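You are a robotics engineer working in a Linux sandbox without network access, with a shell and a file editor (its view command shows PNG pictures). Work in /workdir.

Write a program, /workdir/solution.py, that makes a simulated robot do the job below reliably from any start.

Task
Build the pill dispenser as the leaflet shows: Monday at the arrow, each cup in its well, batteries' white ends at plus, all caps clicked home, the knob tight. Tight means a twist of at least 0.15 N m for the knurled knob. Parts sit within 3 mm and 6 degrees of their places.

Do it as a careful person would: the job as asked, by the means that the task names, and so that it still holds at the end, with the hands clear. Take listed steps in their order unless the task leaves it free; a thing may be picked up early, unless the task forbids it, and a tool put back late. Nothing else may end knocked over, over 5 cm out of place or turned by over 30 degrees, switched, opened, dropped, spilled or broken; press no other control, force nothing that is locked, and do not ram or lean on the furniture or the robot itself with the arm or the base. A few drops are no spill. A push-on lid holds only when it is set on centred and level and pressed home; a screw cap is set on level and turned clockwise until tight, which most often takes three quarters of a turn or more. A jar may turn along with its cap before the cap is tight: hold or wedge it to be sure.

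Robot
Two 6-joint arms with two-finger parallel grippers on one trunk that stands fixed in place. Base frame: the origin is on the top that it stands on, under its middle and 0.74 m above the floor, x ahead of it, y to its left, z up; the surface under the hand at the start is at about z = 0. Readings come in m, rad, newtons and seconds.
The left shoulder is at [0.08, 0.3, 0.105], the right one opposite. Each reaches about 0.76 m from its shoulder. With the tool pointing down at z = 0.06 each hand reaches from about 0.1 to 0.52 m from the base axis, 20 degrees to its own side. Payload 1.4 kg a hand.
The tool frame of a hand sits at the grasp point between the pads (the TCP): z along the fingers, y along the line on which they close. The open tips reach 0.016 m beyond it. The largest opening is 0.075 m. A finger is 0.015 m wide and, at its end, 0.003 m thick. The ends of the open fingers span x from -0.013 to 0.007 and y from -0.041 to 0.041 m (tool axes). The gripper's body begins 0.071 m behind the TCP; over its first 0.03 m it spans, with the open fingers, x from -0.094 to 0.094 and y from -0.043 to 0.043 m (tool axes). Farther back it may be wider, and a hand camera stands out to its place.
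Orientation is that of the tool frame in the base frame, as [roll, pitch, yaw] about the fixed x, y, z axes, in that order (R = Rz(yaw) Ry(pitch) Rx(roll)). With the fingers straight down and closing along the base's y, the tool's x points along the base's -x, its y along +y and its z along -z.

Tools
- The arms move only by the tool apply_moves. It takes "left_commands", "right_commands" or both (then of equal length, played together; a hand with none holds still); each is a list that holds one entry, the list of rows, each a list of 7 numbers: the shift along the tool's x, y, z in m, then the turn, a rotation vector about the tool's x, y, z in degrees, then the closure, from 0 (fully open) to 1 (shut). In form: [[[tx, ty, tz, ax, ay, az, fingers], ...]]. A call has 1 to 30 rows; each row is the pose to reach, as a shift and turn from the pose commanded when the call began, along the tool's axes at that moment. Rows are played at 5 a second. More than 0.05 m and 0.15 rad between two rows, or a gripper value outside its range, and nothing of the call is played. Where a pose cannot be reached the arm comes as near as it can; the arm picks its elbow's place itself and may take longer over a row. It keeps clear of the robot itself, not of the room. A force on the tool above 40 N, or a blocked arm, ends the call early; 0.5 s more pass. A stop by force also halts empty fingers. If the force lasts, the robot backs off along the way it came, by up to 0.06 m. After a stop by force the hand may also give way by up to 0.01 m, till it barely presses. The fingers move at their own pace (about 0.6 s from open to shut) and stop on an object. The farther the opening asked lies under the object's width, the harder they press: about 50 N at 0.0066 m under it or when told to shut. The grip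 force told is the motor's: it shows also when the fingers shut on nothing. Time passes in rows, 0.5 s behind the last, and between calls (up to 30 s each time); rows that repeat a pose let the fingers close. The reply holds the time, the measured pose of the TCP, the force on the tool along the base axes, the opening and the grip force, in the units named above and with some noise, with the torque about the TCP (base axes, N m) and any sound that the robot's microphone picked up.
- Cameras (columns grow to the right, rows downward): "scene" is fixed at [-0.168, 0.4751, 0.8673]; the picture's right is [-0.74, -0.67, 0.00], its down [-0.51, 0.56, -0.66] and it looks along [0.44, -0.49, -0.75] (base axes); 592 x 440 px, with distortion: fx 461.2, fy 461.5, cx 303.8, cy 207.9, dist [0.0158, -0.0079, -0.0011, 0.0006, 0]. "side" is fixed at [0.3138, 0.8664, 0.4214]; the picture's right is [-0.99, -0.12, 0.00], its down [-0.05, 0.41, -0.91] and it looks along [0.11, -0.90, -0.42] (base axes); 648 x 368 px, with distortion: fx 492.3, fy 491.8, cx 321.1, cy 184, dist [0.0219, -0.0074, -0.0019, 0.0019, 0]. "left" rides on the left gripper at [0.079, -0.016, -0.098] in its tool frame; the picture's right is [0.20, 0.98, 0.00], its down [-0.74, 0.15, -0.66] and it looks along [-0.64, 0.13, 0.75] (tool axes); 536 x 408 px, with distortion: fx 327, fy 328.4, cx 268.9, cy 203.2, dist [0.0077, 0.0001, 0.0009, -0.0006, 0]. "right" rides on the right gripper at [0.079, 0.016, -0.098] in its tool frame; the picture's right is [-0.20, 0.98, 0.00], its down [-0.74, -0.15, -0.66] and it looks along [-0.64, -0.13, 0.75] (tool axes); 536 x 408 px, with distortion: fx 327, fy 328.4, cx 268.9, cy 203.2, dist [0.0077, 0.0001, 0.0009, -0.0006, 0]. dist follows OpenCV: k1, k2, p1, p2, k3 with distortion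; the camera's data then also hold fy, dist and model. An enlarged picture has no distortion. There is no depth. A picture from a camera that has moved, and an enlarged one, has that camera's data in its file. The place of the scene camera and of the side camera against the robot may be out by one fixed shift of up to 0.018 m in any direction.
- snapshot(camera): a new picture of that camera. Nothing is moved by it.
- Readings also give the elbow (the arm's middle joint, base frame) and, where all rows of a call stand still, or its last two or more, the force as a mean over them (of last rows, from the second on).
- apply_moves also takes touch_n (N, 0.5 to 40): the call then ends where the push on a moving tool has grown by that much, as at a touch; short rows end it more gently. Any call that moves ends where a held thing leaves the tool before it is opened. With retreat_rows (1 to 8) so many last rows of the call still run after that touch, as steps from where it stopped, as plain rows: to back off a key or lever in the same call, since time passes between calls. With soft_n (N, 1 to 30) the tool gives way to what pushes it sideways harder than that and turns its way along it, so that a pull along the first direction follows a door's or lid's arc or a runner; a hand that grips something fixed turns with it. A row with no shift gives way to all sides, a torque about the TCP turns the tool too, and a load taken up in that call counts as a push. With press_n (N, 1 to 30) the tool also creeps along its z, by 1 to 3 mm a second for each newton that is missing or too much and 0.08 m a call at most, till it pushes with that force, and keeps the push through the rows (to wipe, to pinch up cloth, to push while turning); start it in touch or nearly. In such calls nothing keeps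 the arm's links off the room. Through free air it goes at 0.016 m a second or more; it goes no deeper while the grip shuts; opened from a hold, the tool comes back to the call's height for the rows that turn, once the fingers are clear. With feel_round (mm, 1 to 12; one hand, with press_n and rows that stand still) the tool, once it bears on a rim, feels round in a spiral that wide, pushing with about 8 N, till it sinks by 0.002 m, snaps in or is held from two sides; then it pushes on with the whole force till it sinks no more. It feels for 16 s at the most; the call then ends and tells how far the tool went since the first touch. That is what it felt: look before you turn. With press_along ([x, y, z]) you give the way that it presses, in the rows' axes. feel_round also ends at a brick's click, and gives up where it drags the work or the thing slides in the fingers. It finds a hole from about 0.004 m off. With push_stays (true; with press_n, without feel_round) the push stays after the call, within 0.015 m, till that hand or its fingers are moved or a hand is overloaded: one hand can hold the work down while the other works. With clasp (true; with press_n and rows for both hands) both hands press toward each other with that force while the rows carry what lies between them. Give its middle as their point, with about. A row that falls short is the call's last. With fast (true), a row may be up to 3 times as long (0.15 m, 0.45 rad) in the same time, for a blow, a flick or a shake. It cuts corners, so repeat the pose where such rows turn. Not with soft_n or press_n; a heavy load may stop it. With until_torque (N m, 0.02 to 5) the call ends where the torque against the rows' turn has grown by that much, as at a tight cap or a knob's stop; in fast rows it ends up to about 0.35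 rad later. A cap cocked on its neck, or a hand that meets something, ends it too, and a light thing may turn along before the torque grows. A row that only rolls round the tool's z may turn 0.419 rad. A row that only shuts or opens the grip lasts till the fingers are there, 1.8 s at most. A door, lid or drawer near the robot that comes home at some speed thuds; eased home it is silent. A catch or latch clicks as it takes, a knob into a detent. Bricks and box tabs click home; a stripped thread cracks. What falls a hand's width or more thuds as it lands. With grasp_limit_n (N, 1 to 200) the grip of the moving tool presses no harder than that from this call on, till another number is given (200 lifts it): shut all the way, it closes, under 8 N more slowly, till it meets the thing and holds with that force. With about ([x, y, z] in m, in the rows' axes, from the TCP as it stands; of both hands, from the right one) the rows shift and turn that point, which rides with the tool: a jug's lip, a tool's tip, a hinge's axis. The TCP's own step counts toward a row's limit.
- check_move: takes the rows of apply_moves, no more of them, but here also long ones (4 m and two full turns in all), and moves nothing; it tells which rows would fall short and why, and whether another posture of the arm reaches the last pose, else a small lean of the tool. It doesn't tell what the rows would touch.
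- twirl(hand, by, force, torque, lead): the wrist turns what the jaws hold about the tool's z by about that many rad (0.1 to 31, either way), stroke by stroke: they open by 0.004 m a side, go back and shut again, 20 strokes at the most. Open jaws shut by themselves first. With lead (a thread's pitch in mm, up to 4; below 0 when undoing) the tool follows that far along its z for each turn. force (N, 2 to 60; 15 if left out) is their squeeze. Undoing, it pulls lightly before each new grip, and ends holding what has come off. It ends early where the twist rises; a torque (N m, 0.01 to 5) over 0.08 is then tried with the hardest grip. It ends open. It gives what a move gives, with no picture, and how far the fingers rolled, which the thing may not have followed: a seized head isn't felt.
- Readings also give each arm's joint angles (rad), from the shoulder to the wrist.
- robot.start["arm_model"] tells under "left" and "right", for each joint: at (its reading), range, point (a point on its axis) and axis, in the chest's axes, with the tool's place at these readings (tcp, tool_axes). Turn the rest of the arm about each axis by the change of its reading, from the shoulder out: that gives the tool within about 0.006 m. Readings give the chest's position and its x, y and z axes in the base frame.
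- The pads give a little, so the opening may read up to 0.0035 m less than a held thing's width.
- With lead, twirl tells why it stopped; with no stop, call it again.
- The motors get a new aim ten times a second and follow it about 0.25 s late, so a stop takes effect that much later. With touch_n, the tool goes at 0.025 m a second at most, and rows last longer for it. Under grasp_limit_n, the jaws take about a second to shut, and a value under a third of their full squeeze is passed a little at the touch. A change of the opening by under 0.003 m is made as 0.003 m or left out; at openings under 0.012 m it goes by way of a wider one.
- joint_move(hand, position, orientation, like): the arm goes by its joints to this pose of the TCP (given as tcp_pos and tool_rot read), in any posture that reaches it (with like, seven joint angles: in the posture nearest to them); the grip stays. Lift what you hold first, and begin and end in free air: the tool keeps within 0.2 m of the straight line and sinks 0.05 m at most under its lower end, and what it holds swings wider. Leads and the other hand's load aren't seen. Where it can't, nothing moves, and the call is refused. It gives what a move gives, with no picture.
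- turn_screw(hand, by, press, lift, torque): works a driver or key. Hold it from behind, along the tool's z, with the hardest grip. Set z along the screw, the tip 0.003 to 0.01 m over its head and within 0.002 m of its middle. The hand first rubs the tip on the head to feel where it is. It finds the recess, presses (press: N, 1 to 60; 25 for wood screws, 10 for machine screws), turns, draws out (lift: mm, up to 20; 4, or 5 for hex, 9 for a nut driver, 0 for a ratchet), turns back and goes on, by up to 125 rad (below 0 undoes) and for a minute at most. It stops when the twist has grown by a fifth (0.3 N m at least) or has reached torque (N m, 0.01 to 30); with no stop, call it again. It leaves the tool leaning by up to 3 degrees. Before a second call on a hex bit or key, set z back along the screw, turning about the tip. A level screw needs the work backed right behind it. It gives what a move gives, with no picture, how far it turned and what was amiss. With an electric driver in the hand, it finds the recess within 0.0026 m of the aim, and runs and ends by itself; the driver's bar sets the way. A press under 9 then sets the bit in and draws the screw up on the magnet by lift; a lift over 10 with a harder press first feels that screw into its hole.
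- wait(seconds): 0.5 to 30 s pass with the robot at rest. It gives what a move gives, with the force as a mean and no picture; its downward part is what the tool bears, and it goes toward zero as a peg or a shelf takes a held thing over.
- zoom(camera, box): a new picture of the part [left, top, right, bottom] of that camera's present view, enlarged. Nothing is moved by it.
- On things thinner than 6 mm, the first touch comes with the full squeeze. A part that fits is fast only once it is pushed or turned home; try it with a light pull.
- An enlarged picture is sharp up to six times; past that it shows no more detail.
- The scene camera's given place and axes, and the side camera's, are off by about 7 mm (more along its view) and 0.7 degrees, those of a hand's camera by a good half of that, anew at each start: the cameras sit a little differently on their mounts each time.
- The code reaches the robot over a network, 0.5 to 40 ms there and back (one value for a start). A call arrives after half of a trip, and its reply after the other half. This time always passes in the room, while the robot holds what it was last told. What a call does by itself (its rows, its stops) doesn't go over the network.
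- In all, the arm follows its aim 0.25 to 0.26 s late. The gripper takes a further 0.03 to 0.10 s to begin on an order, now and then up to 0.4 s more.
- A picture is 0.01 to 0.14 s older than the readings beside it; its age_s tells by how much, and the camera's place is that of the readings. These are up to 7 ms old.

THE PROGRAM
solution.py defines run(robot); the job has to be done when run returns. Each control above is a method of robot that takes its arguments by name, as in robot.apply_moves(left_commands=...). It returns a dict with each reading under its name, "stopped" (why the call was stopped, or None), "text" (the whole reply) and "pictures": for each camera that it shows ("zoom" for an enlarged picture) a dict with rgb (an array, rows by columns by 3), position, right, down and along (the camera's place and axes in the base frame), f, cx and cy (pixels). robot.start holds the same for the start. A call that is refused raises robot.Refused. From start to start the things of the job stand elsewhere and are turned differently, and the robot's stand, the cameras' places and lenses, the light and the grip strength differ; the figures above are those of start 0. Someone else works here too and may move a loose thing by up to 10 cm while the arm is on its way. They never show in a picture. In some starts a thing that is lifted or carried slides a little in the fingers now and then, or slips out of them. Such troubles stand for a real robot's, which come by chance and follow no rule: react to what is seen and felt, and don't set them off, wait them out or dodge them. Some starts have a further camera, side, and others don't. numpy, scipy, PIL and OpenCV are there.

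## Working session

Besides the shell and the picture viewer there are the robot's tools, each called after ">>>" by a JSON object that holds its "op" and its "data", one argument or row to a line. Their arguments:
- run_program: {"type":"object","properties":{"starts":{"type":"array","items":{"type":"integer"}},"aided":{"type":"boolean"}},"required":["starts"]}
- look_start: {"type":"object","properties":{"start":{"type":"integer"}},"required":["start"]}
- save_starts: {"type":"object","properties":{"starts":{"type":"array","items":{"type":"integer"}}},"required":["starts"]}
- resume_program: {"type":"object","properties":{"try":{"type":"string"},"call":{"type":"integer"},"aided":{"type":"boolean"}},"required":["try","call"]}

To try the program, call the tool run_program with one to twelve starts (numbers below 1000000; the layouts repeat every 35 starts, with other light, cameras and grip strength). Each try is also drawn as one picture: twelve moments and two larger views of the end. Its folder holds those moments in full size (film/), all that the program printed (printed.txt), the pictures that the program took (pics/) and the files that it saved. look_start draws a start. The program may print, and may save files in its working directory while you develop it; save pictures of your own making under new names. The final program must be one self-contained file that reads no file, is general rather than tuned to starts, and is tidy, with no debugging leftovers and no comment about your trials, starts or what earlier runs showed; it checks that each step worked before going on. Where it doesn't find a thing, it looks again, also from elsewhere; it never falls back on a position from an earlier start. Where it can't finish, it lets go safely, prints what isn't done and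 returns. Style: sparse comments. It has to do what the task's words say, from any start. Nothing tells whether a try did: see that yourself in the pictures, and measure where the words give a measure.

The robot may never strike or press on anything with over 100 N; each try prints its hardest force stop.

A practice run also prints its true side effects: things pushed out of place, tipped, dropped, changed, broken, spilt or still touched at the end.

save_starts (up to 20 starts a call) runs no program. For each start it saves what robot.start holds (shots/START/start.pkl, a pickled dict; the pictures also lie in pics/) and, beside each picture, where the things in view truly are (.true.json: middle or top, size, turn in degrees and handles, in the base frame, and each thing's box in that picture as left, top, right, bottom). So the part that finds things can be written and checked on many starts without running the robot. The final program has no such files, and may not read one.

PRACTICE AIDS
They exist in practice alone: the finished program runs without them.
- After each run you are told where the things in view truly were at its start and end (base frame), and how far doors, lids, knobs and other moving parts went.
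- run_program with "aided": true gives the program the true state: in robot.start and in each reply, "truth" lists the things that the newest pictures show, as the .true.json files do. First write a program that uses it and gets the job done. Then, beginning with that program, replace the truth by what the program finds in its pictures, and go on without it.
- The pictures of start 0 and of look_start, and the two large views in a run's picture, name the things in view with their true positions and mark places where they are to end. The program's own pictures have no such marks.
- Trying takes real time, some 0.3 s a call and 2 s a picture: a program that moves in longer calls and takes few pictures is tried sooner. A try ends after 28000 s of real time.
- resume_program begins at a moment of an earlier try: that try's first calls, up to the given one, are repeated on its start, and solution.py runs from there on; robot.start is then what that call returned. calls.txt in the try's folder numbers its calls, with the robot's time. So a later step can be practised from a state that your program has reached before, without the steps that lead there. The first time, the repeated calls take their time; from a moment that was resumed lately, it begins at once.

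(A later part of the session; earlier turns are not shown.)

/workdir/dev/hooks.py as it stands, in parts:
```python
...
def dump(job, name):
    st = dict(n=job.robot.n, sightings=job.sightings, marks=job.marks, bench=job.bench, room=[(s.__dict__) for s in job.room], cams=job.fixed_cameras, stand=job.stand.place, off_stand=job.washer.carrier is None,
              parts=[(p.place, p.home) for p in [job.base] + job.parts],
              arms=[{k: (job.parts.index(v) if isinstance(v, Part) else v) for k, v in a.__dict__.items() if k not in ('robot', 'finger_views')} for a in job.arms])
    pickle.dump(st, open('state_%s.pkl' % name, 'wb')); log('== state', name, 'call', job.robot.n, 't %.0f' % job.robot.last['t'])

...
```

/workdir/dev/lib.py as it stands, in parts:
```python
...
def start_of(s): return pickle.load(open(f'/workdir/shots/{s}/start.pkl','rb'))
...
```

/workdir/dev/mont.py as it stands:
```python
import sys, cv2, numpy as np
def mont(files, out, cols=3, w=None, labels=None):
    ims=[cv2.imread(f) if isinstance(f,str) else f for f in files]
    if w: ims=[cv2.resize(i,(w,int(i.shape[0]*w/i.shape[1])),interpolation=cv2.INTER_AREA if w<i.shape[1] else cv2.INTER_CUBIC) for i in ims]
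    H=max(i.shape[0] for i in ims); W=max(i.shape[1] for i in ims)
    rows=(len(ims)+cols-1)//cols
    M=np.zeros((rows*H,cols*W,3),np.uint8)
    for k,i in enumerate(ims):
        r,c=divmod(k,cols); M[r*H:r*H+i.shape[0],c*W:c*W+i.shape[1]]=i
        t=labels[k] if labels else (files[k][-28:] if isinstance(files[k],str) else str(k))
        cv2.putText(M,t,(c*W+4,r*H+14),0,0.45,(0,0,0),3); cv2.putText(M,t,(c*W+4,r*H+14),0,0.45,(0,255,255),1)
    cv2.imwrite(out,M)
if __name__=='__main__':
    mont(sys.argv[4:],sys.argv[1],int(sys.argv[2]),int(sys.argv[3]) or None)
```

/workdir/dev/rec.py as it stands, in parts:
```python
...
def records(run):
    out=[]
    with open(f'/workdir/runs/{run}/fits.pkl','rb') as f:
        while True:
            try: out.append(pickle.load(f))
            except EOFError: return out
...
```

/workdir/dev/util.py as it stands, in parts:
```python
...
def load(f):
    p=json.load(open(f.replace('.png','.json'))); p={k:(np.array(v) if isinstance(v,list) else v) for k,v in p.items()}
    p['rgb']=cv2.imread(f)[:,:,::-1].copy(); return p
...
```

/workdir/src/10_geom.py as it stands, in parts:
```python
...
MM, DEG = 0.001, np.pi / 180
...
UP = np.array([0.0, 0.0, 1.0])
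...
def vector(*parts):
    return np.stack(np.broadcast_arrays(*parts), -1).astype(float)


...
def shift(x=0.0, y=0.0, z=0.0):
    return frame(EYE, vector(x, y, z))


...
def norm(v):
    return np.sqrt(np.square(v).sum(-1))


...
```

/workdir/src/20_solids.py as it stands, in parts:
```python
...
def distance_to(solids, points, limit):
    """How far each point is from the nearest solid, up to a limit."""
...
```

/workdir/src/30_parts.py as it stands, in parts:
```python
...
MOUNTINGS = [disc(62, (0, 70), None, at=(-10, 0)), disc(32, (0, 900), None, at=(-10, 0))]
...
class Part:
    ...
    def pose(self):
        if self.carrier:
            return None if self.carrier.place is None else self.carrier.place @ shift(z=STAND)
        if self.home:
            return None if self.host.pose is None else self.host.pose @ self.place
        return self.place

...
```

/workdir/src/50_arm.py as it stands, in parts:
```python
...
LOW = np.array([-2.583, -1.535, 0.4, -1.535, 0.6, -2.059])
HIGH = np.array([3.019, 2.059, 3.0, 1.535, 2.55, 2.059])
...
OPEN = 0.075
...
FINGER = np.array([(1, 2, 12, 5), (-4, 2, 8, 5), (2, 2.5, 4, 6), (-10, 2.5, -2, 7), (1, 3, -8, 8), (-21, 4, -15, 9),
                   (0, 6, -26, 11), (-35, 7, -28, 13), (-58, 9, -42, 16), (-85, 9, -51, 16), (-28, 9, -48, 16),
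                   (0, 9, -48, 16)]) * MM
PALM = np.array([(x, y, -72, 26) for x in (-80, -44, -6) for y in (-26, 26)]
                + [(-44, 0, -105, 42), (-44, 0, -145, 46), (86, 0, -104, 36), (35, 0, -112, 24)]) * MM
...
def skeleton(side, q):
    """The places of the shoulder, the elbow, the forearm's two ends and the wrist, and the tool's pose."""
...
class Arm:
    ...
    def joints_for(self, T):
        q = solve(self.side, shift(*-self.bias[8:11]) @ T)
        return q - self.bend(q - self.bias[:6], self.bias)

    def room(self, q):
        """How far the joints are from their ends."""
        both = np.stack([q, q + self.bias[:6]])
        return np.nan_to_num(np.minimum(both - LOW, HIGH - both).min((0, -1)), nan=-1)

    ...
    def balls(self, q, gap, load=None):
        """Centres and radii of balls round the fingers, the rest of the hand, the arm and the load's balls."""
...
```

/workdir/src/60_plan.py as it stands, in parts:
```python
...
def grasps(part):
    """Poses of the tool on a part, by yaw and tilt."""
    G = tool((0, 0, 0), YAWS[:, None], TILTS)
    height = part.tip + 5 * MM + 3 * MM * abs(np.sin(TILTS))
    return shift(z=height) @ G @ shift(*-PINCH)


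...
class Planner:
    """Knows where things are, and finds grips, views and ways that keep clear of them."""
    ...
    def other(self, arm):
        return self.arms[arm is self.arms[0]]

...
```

```bash
cd /workdir; head -30 dev/lib.py; cat > dev/t9.py <<'EOF'
exec(open('/workdir/dev/lib.py').read())
import re, collections
d=pickle.load(open('/workdir/runs/026_start20/checks.pkl','rb'))
B=[];FREE=[]
for e in d:
    m=re.search(r'\(row (\d+): the arm would meet (the robot|the other)[^;]*; short by ([\d.]+) m and ([\d.]+)',e['text'])
    if m:
        k=int(m[1])-1
        if k<5: continue
        T=skeleton(e['side'],e['path'])[1]; step=norm((T[k]-T[k-1])[:3,3]); s=float(m[3])
        B.append(dict(side=e['side'],q=e['path'][k],q0=e['path'][k-1],short=s,step=step,gap=OPEN*(1-e['closure']),kind=str(e['kind']),what=m[2],other=e['other']))
        FREE+=[(e['side'],q,OPEN*(1-e['closure']),e['other']) for q in e['path'][4:k]]
    elif 'every' in e['text']: FREE+=[(e['side'],q,OPEN*(1-e['closure']),e['other']) for q in e['path'][4:]]
pickle.dump((B,FREE),open('/workdir/dev/selfdata.pkl','wb'))
print(len(B),len(FREE)); print(collections.Counter((b['short'],round(b['step'],4)) for b in B).most_common(20))
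r=type('R',(),{})(); r.start=start_of(20); P=Planner(r)
for a in P.arms: a.bias=np.zeros(17)
rows=[]
for b in B:
    arm=P.arms[b['side']<0]; q=(b['q']+b['q0'])/2
    c,rad=arm.balls(q,b['gap']); D=np.array([distance_to([s],c,0.3)-rad for s in MOUNTINGS]); D[:,-9]=1
    own=norm(c[:-9,None]-c[None,-9:-7]).min(-1)-rad[:-9]-0.03
    far,sz=P.other(arm).balls(b['other'],OPEN); oth=norm(c[:,None]-far)-sz-rad[:,None]
    i,j=np.unravel_index(D.argmin(),D.shape)
    rows.append((b['kind'],b['what'],i,j%12 if j<24 else j,D.min()/MM,own.min()/MM,oth.min()/MM,c[j,2]/MM))
G=collections.defaultdict(list)
for r in rows: G[r[:2]+((r[2] if r[2]<2 else r[2]%2+2),r[3])].append(r[4:])
for k in sorted(G):
    v=np.array(G[k]); print(k,len(v),'mount',np.percentile(v[:,0],[0,25,50,75,100]).round(),'own',np.percentile(v[:,1],[0,50]).round(),'oth',np.percentile(v[:,2],[0,50,100]).round(),'z',np.percentile(v[:,3],[0,50,100]).round())
EOF
python dev/t9.py
```

```text
import sys,os; sys.path.insert(0,'/workdir/dev')
import pickle,glob,json,time
for f in sorted(glob.glob('/workdir/src/*.py')): exec(compile(open(f).read(),f,'exec'))
np.set_printoptions(precision=3,suppress=True,linewidth=200)
from mont import mont
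from util import load,rect
def draw(view,fits,scale=1):
    im=cv2.resize(view.rgb[:,:,::-1],None,fx=scale,fy=scale,interpolation=cv2.INTER_CUBIC).copy()
    cs,_=cv2.findContours(cv2.resize(view.hidden,None,fx=scale,fy=scale,interpolation=cv2.INTER_NEAREST),cv2.RETR_LIST,cv2.CHAIN_APPROX_SIMPLE); cv2.drawContours(im,cs,-1,(255,128,0),1)
    for f in fits:
        for e in f.edges:
            if e.view is not view: continue
            w=e.misses(f.T,1.5)[1]
            for p,k in zip(view.pixel(apply(f.T,e.local)),w):
                cv2.circle(im,tuple(np.round(((p+0.5)*scale-0.5)*16).astype(int)),16,(0,255,0) if k>0.4 else (255,0,255),-1,cv2.LINE_AA,4)
    return im
FING=np.array([(x,y,z) for xs,ys,z in (((-9,5),(-0.5,4),17),((-30,11),(-0.5,12),-20),((-75,17),(-0.5,33),-62)) for x in xs for y in ys])*MM
def cover_fingers(view,hand,gap,pad=2.5*MM):
    for s in (-1,1):
        pts=(FING+[0,gap/2,0])*[1,s,1]
        for a,b in ((0,8),(4,12)):
            cv2.fillConvexPoly(view.hidden,cv2.convexHull(np.round(view.pixel(apply(hand,pts[a:b]))).astype(np.int32)),1)
    body=[(x*MM,y*MM,z*MM) for x in(-95,8) for y in(-70,70) for z in(-58,-75)]
    cv2.fillConvexPoly(view.hidden,cv2.convexHull(np.round(view.pixel(apply(hand,body))).astype(np.int32)),1)
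    k=int(pad*view.f/0.13)*2+1
    view.hidden=cv2.dilate(view.hidden,np.ones((k,k),np.uint8))
def dimfit(model,P,shots,free,prior=3.0,iters=4,spread=[.02]*3+[.06]*3,reach=6,verbose=True):
    """shots: dicts with views,guess,T"""
    P=dict(P); P0=dict(P)
    for it in range(iters):
486 10122
[((0.008, np.float64(0.0068)), 64), ((0.004, np.float64(0.0068)), 61), ((0.006, np.float64(0.0068)), 58), ((0.009, np.float64(0.0068)), 58), ((0.005, np.float64(0.0068)), 49), ((0.007, np.float64(0.0068)), 49), ((0.008, np.float64(0.0088)), 22), ((0.003, np.float64(0.0068)), 21), ((0.006, np.float64(0.0088)), 17), ((0.01, np.float64(0.0068)), 14), ((0.003, np.float64(0.0088)), 13), ((0.007, np.float64(0.0088)), 13), ((0.011, np.float64(0.0088)), 12), ((0.01, np.float64(0.0088)), 11), ((0.009, np.float64(0.0088)), 10), ((0.005, np.float64(0.0088)), 8), ((0.004, np.float64(0.0088)), 6)]
('other', 'the other', np.int64(1), np.int64(38)) 1 mount [1. 1. 1. 1. 1.] own [248. 248.] oth [31. 31. 31.] z [329. 329. 329.]
('other', 'the other', np.int64(1), np.int64(39)) 5 mount [-9. 12. 15. 20. 21.] own [195. 226.] oth [-16.   1.   9.] z [368. 376. 398.]
('other', 'the other', np.int64(1), np.int64(40)) 3 mount [-11. -10.  -9.  -6.  -2.] own [264. 268.] oth [-13.  -7.   8.] z [330. 362. 368.]
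('other', 'the other', np.int64(3), np.int64(0)) 3 mount [14. 17. 20. 22. 24.] own [231. 242.] oth [-17. -10.  -5.] z [115. 141. 171.]
('other', 'the other', np.int64(3), np.int64(4)) 1 mount [33. 33. 33. 33. 33.] own [214. 214.] oth [16. 16. 16.] z [152. 152. 152.]
('other', 'the other', np.int64(3), np.int64(7)) 1 mount [15. 15. 15. 15. 15.] own [287. 287.] oth [11. 11. 11.] z [148. 148. 148.]
('other', 'the other', np.int64(3), np.int64(8)) 1 mount [2. 2. 2. 2. 2.] own [237. 237.] oth [-12. -12. -12.] z [161. 161. 161.]
('other', 'the other', np.int64(3), np.int64(9)) 1 mount [2. 2. 2. 2. 2.] own [182. 182.] oth [4. 4. 4.] z [163. 163. 163.]
('other', 'the other', np.int64(3), np.int64(11)) 1 mount [20. 20. 20. 20. 20.] own [239. 239.] oth [20. 20. 20.] z [153. 153. 153.]
('other', 'the other', np.int64(3), np.int64(24)) 1 mount [15. 15. 15. 15. 15.] own [288. 288.] oth [40. 40. 40.] z [146. 146. 146.]
('other', 'the other', np.int64(3), np.int64(28)) 1 mount [15. 15. 15. 15. 15.] own [293. 293.] oth [20. 20. 20.] z [162. 162. 162.]
('other', 'the other', np.int64(3), np.int64(29)) 1 mount [5. 5. 5. 5. 5.] own [271. 271.] oth [17. 17. 17.] z [149. 149. 149.]
('other', 'the other', np.int64(3), np.int64(32)) 2 mount [-31. -29. -27. -26. -24.] own [243. 252.] oth [ 5. 23. 40.] z [112. 128. 145.]
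('other', 'the robot', np.int64(0), np.int64(32)) 1 mount [3. 3. 3. 3. 3.] own [264. 264.] oth [80. 80. 80.] z [38. 38. 38.]
('other', 'the robot', np.int64(1), np.int64(32)) 2 mount [-41. -33. -25. -17.  -9.] own [188. 193.] oth [ 88. 100. 112.] z [108. 155. 201.]
('other', 'the robot', np.int64(1), np.int64(38)) 1 mount [17. 17. 17. 17. 17.] own [245. 245.] oth [48. 48. 48.] z [330. 330. 330.]
('other', 'the robot', np.int64(1), np.int64(39)) 1 mount [-11. -11. -11. -11. -11.] own [235. 235.] oth [87. 87. 87.] z [295. 295. 295.]
('other', 'the robot', np.int64(2), np.int64(0)) 2 mount [ 8. 13. 18. 22. 27.] own [235. 252.] oth [58. 70. 83.] z [17. 19. 22.]
('other', 'the robot', np.int64(3), np.int64(8)) 2 mount [ 6.  8. 10. 12. 14.] own [260. 263.] oth [42. 43. 44.] z [ 91. 109. 127.]
('other', 'the robot', np.int64(3), np.int64(29)) 1 mount [24. 24. 24. 24. 24.] own [295. 295.] oth [31. 31. 31.] z [112. 112. 112.]
('own', 'the robot', np.int64(0), np.int64(29)) 1 mount [40. 40. 40. 40. 40.] own [114. 114.] oth [328. 328. 328.] z [89. 89. 89.]
('own', 'the robot', np.int64(0), np.int64(32)) 1 mount [8. 8. 8. 8. 8.] own [101. 101.] oth [326. 326. 326.] z [76. 76. 76.]
('own', 'the robot', np.int64(2), np.int64(0)) 27 mount [-0. 21. 27. 31. 38.] own [15. 81.] oth [295. 405. 561.] z [ 3. 30. 42.]
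('own', 'the robot', np.int64(2), np.int64(1)) 2 mount [ 9. 14. 20. 25. 30.] own [38. 61.] oth [394. 473. 552.] z [18. 26. 34.]
('own', 'the robot', np.int64(2), np.int64(2)) 1 mount [39. 39. 39. 39. 39.] own [117. 117.] oth [424. 424. 424.] z [14. 14. 14.]
('own', 'the robot', np.int64(2), np.int64(3)) 2 mount [19. 25. 31. 36. 42.] own [108. 111.] oth [417. 419. 420.] z [19. 19. 19.]
('own', 'the robot', np.int64(2), np.int64(5)) 1 mount [22. 22. 22. 22. 22.] own [87. 87.] oth [302. 302. 302.] z [22. 22. 22.]
('own', 'the robot', np.int64(2), np.int64(7)) 2 mount [33. 33. 33. 34. 34.] own [100. 105.] oth [363. 394. 425.] z [34. 41. 47.]
('own', 'the robot', np.int64(2), np.int64(8)) 3 mount [ 8. 14. 20. 28. 37.] own [60. 85.] oth [304. 409. 450.] z [19. 38. 54.]
('own', 'the robot', np.int64(2), np.int64(9)) 3 mount [20. 20. 21. 30. 39.] own [100. 101.] oth [374. 407. 412.] z [32. 36. 44.]
('own', 'the robot', np.int64(2), np.int64(25)) 1 mount [30. 30. 30. 30. 30.] own [101. 101.] oth [351. 351. 351.] z [50. 50. 50.]
('own', 'the robot', np.int64(2), np.int64(32)) 6 mount [-11.  -9.  -4.   3.  13.] own [63. 87.] oth [355. 398. 431.] z [20. 30. 49.]
('own', 'the robot', np.int64(3), np.int64(0)) 3 mount [13. 13. 14. 19. 23.] own [14. 16.] oth [358. 464. 497.] z [36. 63. 72.]
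('own', 'the robot', np.int64(3), np.int64(2)) 1 mount [31. 31. 31. 31. 31.] own [26. 26.] oth [452. 452. 452.] z [68. 68. 68.]
('own', 'the robot', np.int64(3), np.int64(6)) 14 mount [ 0.  9. 15. 24. 30.] own [-23.  33.] oth [339. 416. 478.] z [143. 148. 158.]
('own', 'the robot', np.int64(3), np.int64(7)) 3 mount [-0.  9. 18. 19. 21.] own [56. 69.] oth [378. 389. 416.] z [141. 146. 149.]
('own', 'the robot', np.int64(3), np.int64(8)) 5 mount [10. 14. 18. 19. 22.] own [69. 88.] oth [363. 377. 429.] z [ 80. 114. 146.]
('own', 'the robot', np.int64(3), np.int64(9)) 9 mount [-5. 15. 16. 18. 23.] own [68. 82.] oth [341. 441. 494.] z [ 72.  96. 145.]
('own', 'the robot', np.int64(3), np.int64(10)) 10 mount [ 2. 18. 20. 25. 29.] own [55. 86.] oth [345. 391. 480.] z [ 55. 101. 157.]
('own', 'the robot', np.int64(3), np.int64(11)) 67 mount [-14.   5.  15.  21.  38.] own [-27.  62.] oth [314. 403. 481.] z [ 65. 143. 165.]
('own', 'the robot', np.int64(3), np.int64(24)) 1 mount [12. 12. 12. 12. 12.] own [71. 71.] oth [399. 399. 399.] z [166. 166. 166.]
('own', 'the robot', np.int64(3), np.int64(25)) 5 mount [15. 26. 28. 28. 28.] own [81. 84.] oth [349. 442. 490.] z [103. 124. 155.]
('own', 'the robot', np.int64(3), np.int64(26)) 5 mount [18. 21. 23. 32. 32.] own [74. 79.] oth [348. 382. 423.] z [117. 163. 169.]
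('own', 'the robot', np.int64(3), np.int64(27)) 8 mount [20. 20. 26. 31. 43.] own [71. 85.] oth [353. 395. 437.] z [100. 143. 172.]
('own', 'the robot', np.int64(3), np.int64(28)) 25 mount [-8.  9. 22. 27. 31.] own [56. 77.] oth [334. 432. 491.] z [ 82. 145. 166.]
('own', 'the robot', np.int64(3), np.int64(29)) 25 mount [-7. 22. 26. 29. 32.] own [ 7. 81.] oth [310. 416. 472.] z [ 78. 128. 164.]
('own', 'the robot', np.int64(3), np.int64(32)) 141 mount [-41. -14.  -2.   8.  48.] own [-31.  57.] oth [293. 407. 507.] z [ 23. 138. 203.]
('own', 'the robot', np.int64(3), np.int64(42)) 2 mount [-1.  1.  2.  3.  5.] own [73. 79.] oth [392. 430. 467.] z [166. 176. 185.]
('pole', 'the robot', np.int64(0), np.int64(0)) 1 mount [-1. -1. -1. -1. -1.] own [136. 136.] oth [221. 221. 221.] z [74. 74. 74.]
('pole', 'the robot', np.int64(0), np.int64(2)) 1 mount [-9. -9. -9. -9. -9.] own [91. 91.] oth [198. 198. 198.] z [61. 61. 61.]
('pole', 'the robot', np.int64(0), np.int64(3)) 2 mount [2. 2. 2. 2. 2.] own [129. 129.] oth [141. 205. 270.] z [72. 73. 74.]
('pole', 'the robot', np.int64(0), np.int64(4)) 5 mount [-13.  -9.  -1.  -1.   9.] own [ 93. 110.] oth [127. 187. 245.] z [65. 68. 69.]
('pole', 'the robot', np.int64(0), np.int64(5)) 1 mount [16. 16. 16. 16. 16.] own [134. 134.] oth [240. 240. 240.] z [80. 80. 80.]
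('pole', 'the robot', np.int64(0), np.int64(7)) 1 mount [-3. -3. -3. -3. -3.] own [145. 145.] oth [275. 275. 275.] z [57. 57. 57.]
('pole', 'the robot', np.int64(0), np.int64(9)) 1 mount [1. 1. 1. 1. 1.] own [135. 135.] oth [95. 95. 95.] z [26. 26. 26.]
('pole', 'the robot', np.int64(0), np.int64(11)) 3 mount [-6. -1.  4.  5.  7.] own [116. 138.] oth [203. 229. 251.] z [66. 67. 77.]
('pole', 'the robot', np.int64(0), np.int64(25)) 1 mount [14. 14. 14. 14. 14.] own [106. 106.] oth [171. 171. 171.] z [64. 64. 64.]
('pole', 'the robot', np.int64(0), np.int64(26)) 1 mount [4. 4. 4. 4. 4.] own [56. 56.] oth [174. 174. 174.] z [85. 85. 85.]
('pole', 'the robot', np.int64(0), np.int64(29)) 1 mount [3. 3. 3. 3. 3.] own [137. 137.] oth [281. 281. 281.] z [75. 75. 75.]
('pole', 'the robot', np.int64(0), np.int64(32)) 1 mount [-22. -22. -22. -22. -22.] own [147. 147.] oth [246. 246. 246.] z [78. 78. 78.]
('pole', 'the robot', np.int64(1), np.int64(7)) 1 mount [-36. -36. -36. -36. -36.] own [122. 122.] oth [223. 223. 223.] z [204. 204. 204.]
('pole', 'the robot', np.int64(1), np.int64(8)) 2 mount [-27. -25. -24. -22. -20.] own [103. 116.] oth [206. 218. 230.] z [189. 191. 193.]
('pole', 'the robot', np.int64(1), np.int64(9)) 4 mount [-34. -33. -32. -30. -24.] own [ 78. 135.] oth [185. 223. 254.] z [156. 198. 257.]
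('pole', 'the robot', np.int64(1), np.int64(10)) 2 mount [-37. -31. -25. -20. -14.] own [118. 125.] oth [201. 205. 209.] z [148. 175. 201.]
('pole', 'the robot', np.int64(1), np.int64(11)) 2 mount [-31. -27. -22. -18. -13.] own [ 97. 102.] oth [182. 194. 206.] z [132. 153. 174.]
('pole', 'the robot', np.int64(1), np.int64(25)) 3 mount [-31. -30. -30. -22. -15.] own [110. 145.] oth [205. 212. 243.] z [148. 231. 272.]
('pole', 'the robot', np.int64(1), np.int64(27)) 3 mount [-23. -23. -23. -10.   3.] own [112. 162.] oth [214. 219. 226.] z [166. 215. 229.]
('pole', 'the robot', np.int64(1), np.int64(28)) 1 mount [-31. -31. -31. -31. -31.] own [116. 116.] oth [164. 164. 164.] z [226. 226. 226.]
('pole', 'the robot', np.int64(1), np.int64(29)) 4 mount [-28. -23. -12.  -2.   0.] own [ 96. 113.] oth [174. 197. 208.] z [165. 187. 220.]
('pole', 'the robot', np.int64(1), np.int64(32)) 21 mount [-56. -50. -33. -21. -17.] own [116. 178.] oth [154. 214. 269.] z [104. 153. 244.]
('pole', 'the robot', np.int64(1), np.int64(33)) 1 mount [-22. -22. -22. -22. -22.] own [196. 196.] oth [166. 166. 166.] z [130. 130. 130.]
('pole', 'the robot', np.int64(1), np.int64(41)) 3 mount [-56. -45. -33. -12.  10.] own [ 78. 137.] oth [214. 214. 279.] z [224. 320. 345.]
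('pole', 'the robot', np.int64(1), np.int64(42)) 10 mount [-56. -38. -26. -12.  -5.] own [ 73. 147.] oth [160. 191. 244.] z [219. 267. 328.]
('pole', 'the robot', np.int64(3), np.int64(32)) 4 mount [-6. -2.  6. 15. 25.] own [26. 86.] oth [335. 385. 419.] z [ 51. 106. 175.]
```

```bash
cd /workdir; cat > dev/t10.py <<'EOF'
exec(open('/workdir/dev/lib.py').read())
B,FREE=pickle.load(open('/workdir/dev/selfdata.pkl','rb'))
B=[b for b in B if b['what']=='the robot' and b['kind']!='other']
def prep(side,q,gap):
    J=np.empty((len(q),5,3));T=np.empty((len(q),4,4))
    for s in(1,-1): J[side==s],T[side==s]=skeleton(s,q[side==s])
    return side,q,gap,J,T
bd=prep(np.array([b['side'] for b in B]),np.array([b['q']-(b['short']/b['step'])*(b['q']-b['q0']) for b in B]),np.array([b['gap'] for b in B]))
F=FREE[::4]; fr=prep(np.array([f[0] for f in F]),np.array([f[1] for f in F]),np.array([f[2] for f in F]))
P0=dict(px=38,py=102,ph=4,pm=28,r1=45,h1=60,m1=22,sr=20,sz=105,sl=25,sm=55,um=45,tr=62,th=70,tm=2,pr=3,cx=86,cy=16,cz=-104,cr=18,dx=50,dz=-112,dr=15,palm=0,bx=0,wr=0)
def cyl(p,r,h):
    a=norm(p[...,:2])-r;b=p[...,2]-h
    return np.where((a>0)&(b>0),np.hypot(a,b),np.maximum(a,b))
def seg(p,a,b):
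    d=b-a;t=np.clip(((p-a[:,None])*d[:,None]).sum(-1)/(d*d).sum(-1)[:,None],0,1); return norm(p-a[:,None]-t[...,None]*d[:,None])
def model(P,data,full=False):
    side,q,gap,J,T=data;n=len(q)
    f=np.tile(FINGER/MM,(n,1,1));f[...,1]+=gap[:,None]/2/MM
    palm=np.tile(PALM[:8]/MM,(n,1,1));palm[:,:6,3]+=P['palm'];palm[:,6:,3]+=P['bx']
    cam=np.stack([vector(P['cx'],-side*P['cy'],P['cz'],P['cr']),vector(P['dx'],-side*P['cy']/2,P['dz'],P['dr'])],1)
    h=np.concatenate([f,f*[1,-1,1,1],palm,cam],1)
    c=np.concatenate([np.einsum('nij,nkj->nki',T[:,:3,:3],h[...,:3])+T[:,None,:3,3]/MM,J[:,3:]/MM],1);rad=np.c_[h[...,3],np.full((n,2),40+P['wr'])]
    foot=vector(60,300*side,0);p=c-foot[:,None]
    plate=norm(np.maximum(np.concatenate([abs(p[...,:2])-[P['px'],P['py']],p[...,2:]-P['ph']],-1),0))-P['pm']
    ped=cyl(p,P['r1'],P['h1'])-P['m1']
    hd=-side*q[:,0];u=vector(np.cos(hd),np.sin(hd),0);v=vector(-np.sin(hd),np.cos(hd),0);s=u*P['sr']+UP*P['sz']
    sh=seg(p,s-v*P['sl'],s+v*P['sl'])-P['sm']
    up=seg(c,J[:,0]/MM,J[:,1]/MM)-P['um']
    tr=cyl(c-[-10,0,0],P['tr'],P['th'])-P['tm'];pole=cyl(c-[-10,0,0],P['pr'],900)
    D=np.stack([plate,ped,sh,up,tr,pole],1)-rad[:,None]
    return D if full else D.min((1,2))
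K=list(P0);x0=np.array([P0[k] for k in K],float)
def res(x):
    P=dict(zip(K,x));return np.r_[model(P,bd),np.minimum(model(P,fr),0)*0.7,(x-x0)*0.15]
if __name__=='__main__':
  x=least_squares(res,x0,loss='soft_l1',f_scale=2,diff_step=None,x_scale=5,max_nfev=60).x;P=dict(zip(K,x));print({k:round(float(v),1) for k,v in P.items()})
  D=model(P,bd,True);m=D.min((1,2));o=D.min(2).argmin(1);j=D.min(1).argmin(1)
  for k,nm in enumerate('plate ped shoulder upper trunk pole'.split()):
    if (o==k).any(): print(nm,(o==k).sum(),np.percentile(m[o==k],[0,5,25,50,75,95,100]).round(1))
  for k in np.unique(np.where(j<24,j%12,j)):
    s=np.where(j<24,j%12,j)==k;print(' ball',k,s.sum(),np.percentile(m[s],[0,25,50,75,100]).round(1))
  print('free',np.percentile(model(P,fr),[0,0.5,2,5]).round(1))
EOF
export OMP_NUM_THREADS=1 OPENBLAS_NUM_THREADS=1; time python dev/t10.py
```

```text
{'px': 21.0, 'py': 95.4, 'ph': 37.2, 'pm': 20.9, 'r1': 31.5, 'h1': 97.9, 'm1': 12.1, 'sr': 41.9, 'sz': 109.3, 'sl': -0.0, 'sm': 30.7, 'um': 38.2, 'tr': 72.2, 'th': 82.4, 'tm': -11.9, 'pr': 2.4, 'cx': 77.9, 'cy': 16.3, 'cz': -109.2, 'cr': 21.3, 'dx': -33.6, 'dz': -75.0, 'dr': -218.5, 'palm': 7.7, 'bx': -25.6, 'wr': -89.8}
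plate 79 [-23.1 -10.8  -3.6   0.6   5.   13.6  17. ]
ped 1 [4.8 4.8 4.8 4.8 4.8 4.8 4.8]
shoulder 258 [-21.5  -9.3  -3.7   0.5   3.8  10.2  15.9]
upper 40 [-9.1 -5.7 -2.3  0.5  5.8 10.1 14.9]
trunk 38 [-21.7 -12.3  -3.4   1.6   5.8  15.4  27.3]
pole 38 [-18.2 -14.8  -4.6   3.3   8.7  14.5  21. ]
 ball 0 38 [-17.3  -1.7   1.7   6.3  14.2]
 ball 1 1 [-7.6 -7.6 -7.6 -7.6 -7.6]
 ball 2 17 [-6.8 -3.1  2.2  4.1 15. ]
 ball 3 5 [-5.9  3.1  4.   5.   8.2]
 ball 4 20 [-7.2 -2.7 -0.6  5.8 13.5]
 ball 5 3 [-9.3 -2.1  5.1  9.8 14.5]
 ball 6 33 [-10.3  -4.5   3.3   6.5  17. ]
 ball 7 11 [-6.9 -0.6  4.3 10.  15.3]
 ball 8 11 [-7.7 -7.1 -2.3  8.2 10.2]
 ball 9 6 [-6.6 -5.5 -1.7  1.9  2.3]
 ball 10 5 [-6.  -3.  -2.5 -1.4 -1. ]
 ball 11 27 [-11.4  -4.2  -2.4   1.5   7.5]
 ball 24 11 [-11.1  -1.5   2.    3.3  10.2]
 ball 25 14 [-21.7  -5.    0.5   1.7   7.1]
 ball 26 4 [-1.  -0.6  0.7  2.5  4.5]
 ball 27 16 [-1.   1.7  4.   6.5 15.9]
 ball 28 52 [-18.2  -7.1   0.3   3.4  17. ]
 ball 29 52 [-21.5  -5.9   0.8   4.    8.9]
 ball 32 128 [-23.1  -1.9   0.4   5.3  27.3]
free [-28.3  -9.7  -2.7   2.5]
real	0m56.894s
user	0m49.089s
sys	0m7.768s
```

```bash
cd /workdir; grep -B4 "^!! Trouble('missed" runs/024_start15/log.txt | head -12 | cut -c1-200; echo; grep -B3 "^!! Lost" runs/024_start16/log.txt | cut -c1-160 | head -32; echo; grep -B3 "^!! NoWay" runs/024_start20/log.txt runs/024_start8/log.txt -h | cut -c1-200; tail -22 runs/024_start8/log.txt | grep File
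```

```text
  233 refit battery hatch 0.70 n 199 [  0.0   0.1   3.8 |  0.1  0.2   0.0]
  238 lower True to 18.5 [-18.7   8.0  21.4 |  2.4  5.3  -0.2] [-0.7 -2.   1.2]
  239 refit battery hatch 0.53 n 451 [  0.6  -0.8  -2.0 |  0.2 -0.0  -0.2]
  243 lower True to 1.5 [-20.3   9.5   5.7 |  2.6  5.2  -0.4] [-0.4 -0.8  0.8]
!! Trouble('missed the battery hatch') persist>fit_in>fetch>g>grasp>shut call 248
--
  252 refit battery hatch 0.71 n 202 [ -0.5   1.5   3.8 |  0.1  0.2  -2.9]
  256 lower True to 18.5 [-19.0   8.4  22.6 |  2.4  5.5  -0.3] [-1.1 -0.8  0.5]
  257 refit battery hatch 0.59 n 454 [  0.1  -0.5  -0.8 |  0.1  0.1  -0.2]
  261 lower True to 1.5 [-19.2   8.8   5.7 |  2.7  5.4  -0.5] [1.2 2.  2. ]
!! Trouble('missed the battery hatch') persist>fit_in>fetch>g>grasp>shut call 266
--

  554 refit Thursday cup 0.58 n 183 [ -2.4  -0.9  -2.3 |  0.1  0.1   0.0]
  560 lower True to 20.0 [ -0.1  -0.2  19.8 | -0.0  0.1  -0.1] [-0.1 -0.6  1.2]
  561 refit Thursday cup 0.34 n 405 [ -0.2  -0.3   0.4 |  0.1  0.1  -0.0]
!! Lost('the Thursday cup is not where it was') persist>fit_in>fetch>g>grasp>sight_part call 561
--
  585 refit Thursday cup 0.59 n 185 [ -2.9   1.4  -2.2 |  0.1  0.0   0.0]
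  590 lower True to 20.0 [ -1.1  -1.4  17.7 |  0.0  0.2   0.0] [-3.4 -2.1 -0.6]
  591 refit Thursday cup 0.37 n 403 [  0.0   0.0  -0.1 |  0.1  0.1  -0.0]
!! Lost('the Thursday cup is not where it was') persist>fit_in>fetch>g>grasp>sight_part call 591
--
  597 refit Thursday cup 0.49 n 196 [  3.8   0.0  -2.2 |  0.1  0.1  -0.0]
  602 lower True to 20.0 [  0.6   0.5  19.9 | -0.1  0.0   0.0] [-0.6 -0.2  1.8]
  603 refit Thursday cup 0.34 n 419 [ -0.2  -0.2   0.2 | -0.1  0.1  -0.0]
!! Lost('the Thursday cup is not where it was') persist>fit_in>fetch>g>grasp>sight_part call 603
--
  646 refit Thursday cup 0.51 n 199 [  5.9   4.8  -2.3 |  0.0  0.1  -0.0]
  651 lower True to 20.0 [  0.9  -0.5  20.4 | -0.0 -0.1  -0.2] [1.6 1.3 1.9]
  652 refit Thursday cup 0.34 n 417 [  0.1   0.1  -0.2 |  0.0  0.1   0.0]
!! Lost('the Thursday cup is not where it was') persist>fit_in>fetch>g>grasp>sight_part call 652
--
  660 refit Thursday cup 0.56 n 190 [  0.4   0.8  -2.3 |  0.1  0.1  -0.0]
  665 lower True to 20.0 [ -0.1   0.4  20.7 |  0.0 -0.0   0.0] [1.2 0.6 1.6]
  666 refit Thursday cup 0.34 n 411 [ -0.1  -0.1   0.1 |  0.1  0.0  -0.0]
!! Lost('the Thursday cup is not where it was') persist>fit_in>fetch>g>grasp>sight_part call 666
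--
  776 refit washer stand 0.68 n 156 [ -1.2  -2.9  -3.7 | -0.1  0.2  -0.8]
  782 lower True to 9.0 [ -1.0   1.2   8.1 | -0.0 -0.1   0.2] [ 0.4 -1.1  2.9]
  783 refit washer stand 0.36 n 492 [ -0.3  -0.1   0.6 | -0.2  0.3  -0.4]
!! Lost('the washer stand is not where it was') persist>fit_in>fetch>g>grasp>sight_part call 783

== state 1 call 192 t 284
## alarm lens right tilt 20 final True call 192 t 284 real 578 cpu 60
  194 refit alarm lens 0.75 n 105 [  1.0   2.2   3.3 |  0.0  0.0  -0.0]
!! NoWay('out of reach') persist>fit_in>fetch>g>grasp>approach>g>lower>glide>follow>follow call 194
## alarm lens right tilt 20 final True call 194 t 286 real 583 cpu 61
  196 refit alarm lens 0.74 n 110 [ -0.1  -0.0   3.4 |  0.0  0.0   0.0]
!! NoWay('out of reach') persist>fit_in>fetch>g>grasp>approach>g>lower>glide>follow>follow call 196
## alarm lens right tilt 20 final True call 196 t 288 real 586 cpu 61
  198 refit alarm lens 0.76 n 110 [ -0.0   0.1   3.3 |  0.0  0.0  -0.0]
!! NoWay('out of reach') persist>fit_in>fetch>g>grasp>approach>g>lower>glide>follow>follow call 198
--
== state 12 call 651 t 681
## washer left tilt 20 final True call 651 t 681 real 1369 cpu 89
  653 refit washer stand 0.68 n 212 [  1.6  -0.4  -1.9 | -0.0  0.2   1.3]
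!! NoWay('out of reach') persist>fit_in>fetch>g>grasp>approach>g>lower>glide>follow>follow call 653
  File "solution.py", line 1844, in run
  File "solution.py", line 1717, in persist
  File "solution.py", line 1586, in back_off
  File "solution.py", line 1512, in rise
  File "solution.py", line 1029, in above
```

```bash
cd /workdir; ls runs/024_start16/fit_{561,591,783}* runs/024_start15/fit_{239,257}* runs/024_start5/fit_100*; python dev/mont.py v/a.jpg 3 536 runs/024_start16/fit_561a* runs/024_start16/fit_783a* runs/024_start15/fit_239a* runs/024_start5/fit_100a* runs/024_start15/fit_233a*  runs/024_start16/fit_554a*; sed -n 236,250p runs/024_start15/calls.txt | cut -c1-200; grep -n "^##.*hatch" runs/024_start15/log.txt | head -3
```

```text
runs/024_start15/fit_239a_batteryhatch.jpg
runs/024_start15/fit_239b_batteryhatch.jpg
runs/024_start15/fit_257a_batteryhatch.jpg
runs/024_start15/fit_257b_batteryhatch.jpg
runs/024_start16/fit_561a_Thursdaycup.jpg
runs/024_start16/fit_561b_Thursdaycup.jpg
runs/024_start16/fit_591a_Thursdaycup.jpg
runs/024_start16/fit_591b_Thursdaycup.jpg
runs/024_start16/fit_783a_washerstand.jpg
runs/024_start16/fit_783b_washerstand.jpg
runs/024_start5/fit_100a_battery.jpg
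runs/024_start5/fit_100b_battery.jpg
236 397.1 s apply_moves
237 398.1 s apply_moves
238 399.1 s apply_moves
239 399.2 s zoom
240 400.2 s apply_moves
241 401.2 s apply_moves
242 402.1 s apply_moves
243 403.1 s apply_moves
244 404.2 s apply_moves
245 405.2 s apply_moves
246 406.1 s apply_moves
247 406.9 s apply_moves
248 410.4 s apply_moves
249 411.2 s apply_moves
250 412.5 s apply_moves
111:## battery hatch right tilt 6 final True call 228 t 388 real 779 cpu 87
115:## battery hatch right tilt 6 final True call 231 t 393 real 785 cpu 87
121:## battery hatch right tilt 6 final True call 250 t 412 real 813 cpu 88
```

View /workdir/v/a.jpg

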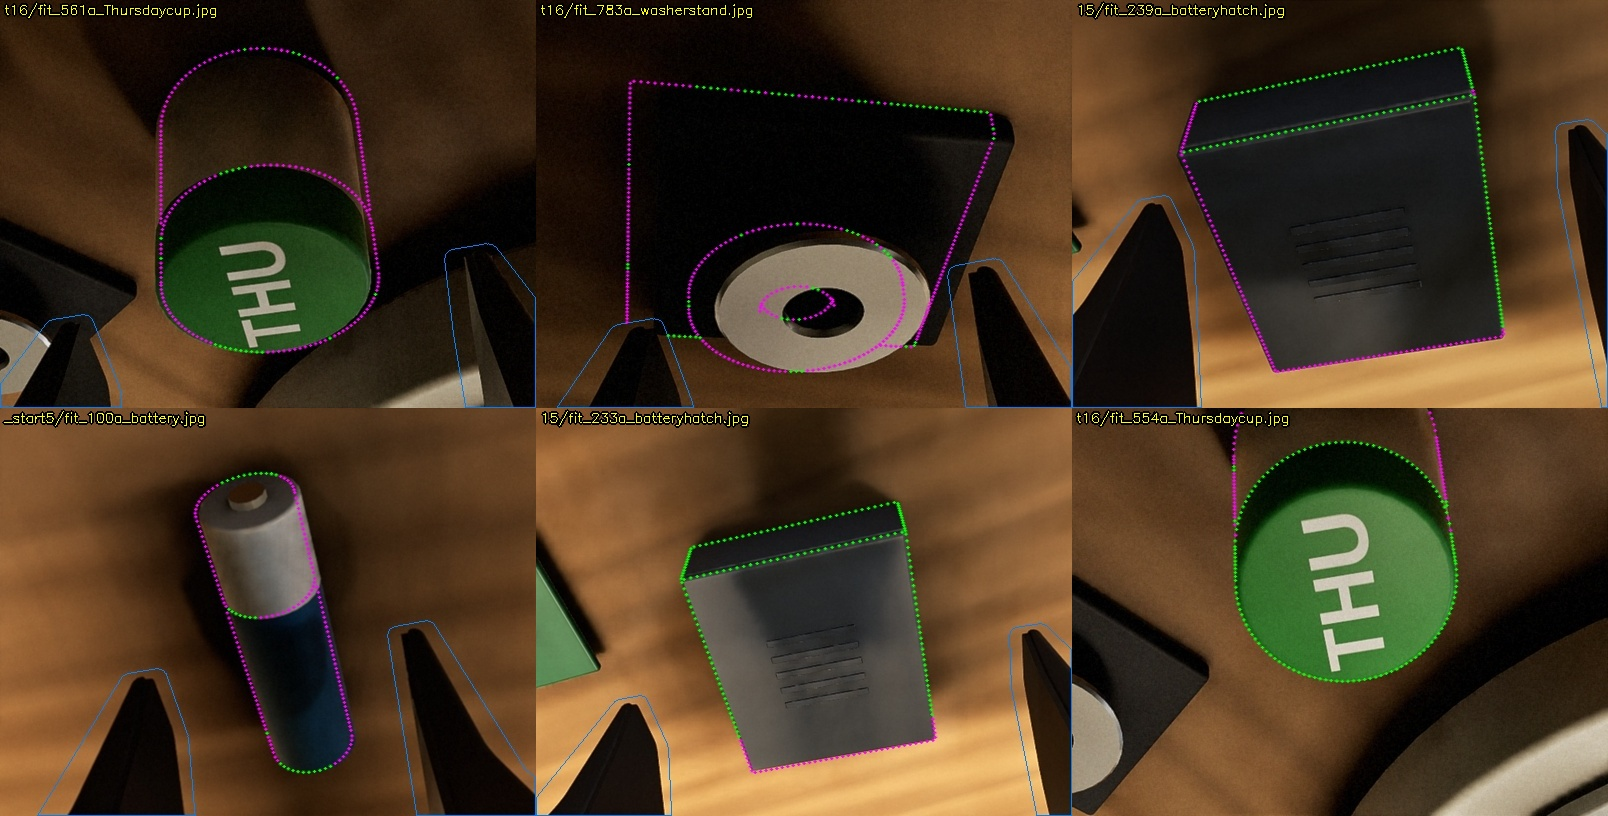

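```bash
cd /workdir; cat dev/rec.py; cat > dev/t11.py <<'EOF'
exec(open('/workdir/dev/lib.py').read())
exec(open('/workdir/dev/rec.py').read())
for run,ns,key,k in (('024_start15',(233,239,257),'2',1),('024_start20',(194,),'1',1),('024_start8',(653,),'12',0)):
    st=pickle.load(open(f'/workdir/runs/{run}/state_{key}.pkl','rb'))
    r=type('R',(),{})(); r.start=start_of(20); P=Planner(r); arm=P.arms[k]; arm.bias=st['arms'][k]['bias']
    print(run,'bias',arm.bias[:8]/DEG,arm.bias[8:11]/MM)
    for e in records(run):
        if e['n'] in ns and e['kind']=='refit':
            v=e['views'][0]; h=v['hand'] if isinstance(v,dict) else v.hand
            print(e['n'],'q',arm.joints_for(h),'room',arm.room(arm.joints_for(h)),'hand',h[:3,3],'part',e['T'][:3,3])
print(LOW,HIGH)
EOF
python dev/t11.py; python - <<'EOF'
import pickle
s=pickle.load(open('/workdir/shots/0/start.pkl','rb'))
print([j['range'] for j in s['arm_model']['left']['joints']] if 'joints' in s['arm_model']['left'] else s['arm_model']['left'])
EOF
```

```text
exec(open('/workdir/dev/lib.py').read())
def records(run):
    out=[]
    with open(f'/workdir/runs/{run}/fits.pkl','rb') as f:
        while True:
            try: out.append(pickle.load(f))
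            except EOFError: return out
class _R: pass
def world(r):
    P=Searcher.__new__(Searcher); P.base,P.parts=leaflet_steps(); P.stand=washer_stand(); P.bench=r.get('bench'); P.arms=[_R(),_R()]
    for p,(a,b) in zip([P.base]+P.parts,r['places']): p.place,p.home=a,b
    V=[unpack(d) for d in r['views']]; a=P.arms[0]; P.arms[1].load=None
    a.load=None if r['load'] is None else P.parts[r['load']]; a.grip=r['grip']; a.pose=V[0].hand
    return P,a,V,([P.base]+P.parts)[r['part']] if not isinstance(r['part'],str) else P.stand
024_start15 bias [ 0.452 -0.374  0.438  3.538  3.637 -0.038 -4.324 -8.388] [15.564  6.515 -1.85 ]
233 q [ 1.092 -0.005  1.962  1.096  1.485  1.298] room 0.37716338162012164 hand [ 0.153 -0.041  0.09 ] part [ 0.175 -0.051  0.004]
239 q [1.096 0.03  2.098 0.926 1.505 1.301] room 0.5468965852355614 hand [ 0.155 -0.043  0.047] part [ 0.175 -0.051  0.002]
257 q [1.093 0.03  2.095 0.937 1.502 1.355] room 0.5364073991402657 hand [ 0.155 -0.041  0.049] part [ 0.175 -0.05   0.003]
024_start20 bias [-0.322  0.048 -0.207  1.54   1.132 -1.378 -4.291 -8.323] [ 5.204  5.286 -1.59 ]
194 q [1.3   1.008 0.478 1.271 1.57  0.092] room 0.0744254196748802 hand [0.209 0.21  0.085] part [0.21  0.217 0.003]
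024_start8 bias [-0.539  0.499  0.064  1.033 -1.03   2.132 -4.812 -8.272] [4.145 1.669 2.543]
653 q [0.702 1.004 0.485 1.289 1.724 0.354] room 0.08469592126855519 hand [ 0.471 -0.028  0.084] part [ 0.476 -0.031 -0.002]
[-2.583 -1.535  0.4   -1.535  0.6   -2.059] [3.019 2.059 3.    1.535 2.55  2.059]
{'at': [0.00785, 0.44192, 0.0, 1.31249, 1.40639, 1.56539, 0.00977], 'range': [[-2.58309, 3.01942], [-1.53589, 2.05949], [0.0, 0.0], [0.03491, 3.05433], [-1.53589, 1.53589], [0.03491, 3.10669], [-2.05949, 2.05949]], 'point': [[0.06, 0.3, -0.0409], [0.08, 0.2998, 0.0], [0.08, 0.2998, 0.0], [0.1929, 0.2989, 0.2387], [0.4447, 0.297, 0.2529], [0.4828, 0.2967, 0.1782], [0.4426, 0.2968, 0.1437]], 'axis': [[0.0, 0.0, -1.0], [0.0078, 1.0, 0.0], [0.0, 0.0, 0.0], [0.0078, 1.0, 0.0], [0.0078, 1.0, 0.0], [0.9998, -0.0078, -0.0192], [0.0193, 0.0053, 0.9998]], 'slides': [False, False, False, False, False, False, False], 'tcp': [0.3961, 0.296, 0.0135], 'tool_axes': [[-0.9998, -0.0021, 0.0193], [-0.0022, 1.0, -0.0052], [-0.0193, -0.0053, -0.9998]]}
```

```bash
cd /workdir; sed -n 108,128p runs/024_start15/log.txt | cut -c1-250; grep -rh "joints allow" runs/*/printed.txt runs/*/log.txt 2>/dev/null | head -3 | cut -c1-400; ls runs/024_start15 | grep -v fit_ | head -20; ls runs/024_start15/film
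```

```text
  228 refit alarm lens 0.63 n 84 [  0.7  -1.3  -0.8 | -0.1  0.0  -0.0]
  done TRUE [ -0.3   0.1   0.0 |  0.0  0.0 111.0]
== state 2 call 228 t 388
## battery hatch right tilt 6 final True call 228 t 388 real 779 cpu 87
  230 refit battery hatch 0.71 n 199 [ -1.0   0.4   3.4 |  0.1  0.2  -0.1]
  231 lower False to 18.5 [-20.2  10.4  71.1 |  2.7  6.2  -0.0] [-1.6 -4.1 -3.4]
!! Trouble('something is in the way') persist>fit_in>fetch>g>grasp>approach call 231
## battery hatch right tilt 6 final True call 231 t 393 real 785 cpu 87
  233 refit battery hatch 0.70 n 199 [  0.0   0.1   3.8 |  0.1  0.2   0.0]
  238 lower True to 18.5 [-18.7   8.0  21.4 |  2.4  5.3  -0.2] [-0.7 -2.   1.2]
  239 refit battery hatch 0.53 n 451 [  0.6  -0.8  -2.0 |  0.2 -0.0  -0.2]
  243 lower True to 1.5 [-20.3   9.5   5.7 |  2.6  5.2  -0.4] [-0.4 -0.8  0.8]
!! Trouble('missed the battery hatch') persist>fit_in>fetch>g>grasp>shut call 248
## battery hatch right tilt 6 final True call 250 t 412 real 813 cpu 88
  252 refit battery hatch 0.71 n 202 [ -0.5   1.5   3.8 |  0.1  0.2  -2.9]
  256 lower True to 18.5 [-19.0   8.4  22.6 |  2.4  5.5  -0.3] [-1.1 -0.8  0.5]
  257 refit battery hatch 0.59 n 454 [  0.1  -0.5  -0.8 |  0.1  0.1  -0.2]
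  261 lower True to 1.5 [-19.2   8.8   5.7 |  2.7  5.4  -0.5] [1.2 2.  2. ]
!! Trouble('missed the battery hatch') persist>fit_in>fetch>g>grasp>shut call 266
## battery hatch right tilt 6 final True call 268 t 431 real 840 cpu 88
  270 refit battery hatch 0.71 n 199 [ -0.2   0.4   3.9 |  0.1  0.2   0.3]
right joints allow a turn about the tool's z of: [2.443, -1.571]
calls.txt
film
film.png
fits.pkl
log.txt
pics
printed.txt
solution.py
state_0.pkl
state_1.pkl
state_2.pkl
state_survey.pkl
00_0s.png
01_23s.png
02_52s.png
03_103s.png
04_128s.png
05_162s.png
06_205s.png
07_247s.png
08_295s.png
09_345s.png
10_432s.png
11_490s.png
```

```bash
cd /workdir; python dev/mont.py v/a.jpg 2 700 runs/024_start15/film/10_432s.png runs/024_start15/film/11_490s.png; ls runs/024_start15/pics | tail -5; python - <<'EOF'
exec(open('/workdir/dev/lib.py').read())
st=pickle.load(open('/workdir/runs/024_start15/state_2.pkl','rb'))
r=type('R',(),{})(); r.start=start_of(15); P=Planner(r); arm=P.arms[1]; arm.bias=st['arms'][1]['bias']
print(st['arms'][1]['lag'],st['arms'][0]['lag'], st['parts'][0][0][:3,3], st['bench'][:3,3])
part=P.parts[3]; pose=st['parts'][4][0]; G=pose@grasps(part)
for y in (9,27):
    T=shift(z=0.0185)@G[y,5]; print(y,arm.joints_for(T),T[:3,3])
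EOF
```

```text
329_zoom.png
342_zoom.json
342_zoom.png
348_zoom.json
348_zoom.png
[[-0.0006 -0.001   0.013   0.0055  0.0017  0.001 ]
 [-0.0013  0.0093  0.0052  0.0057  0.0006  0.0035]] [[0.003 0.009 0.007 0.005 0.003 0.004]
 [0.002 0.007 0.007 0.006 0.002 0.002]] [ 0.3606 -0.3326  0.    ] [ 0.4725 -0.3108  0.    ]
9 [ 1.2677  0.0092  2.1335  0.9462  1.4038 -1.6744] [ 0.1766 -0.0514  0.0408]
27 [1.0796 0.0353 2.107  0.9053 1.6059 1.2781] [ 0.1743 -0.0509  0.0408]
```

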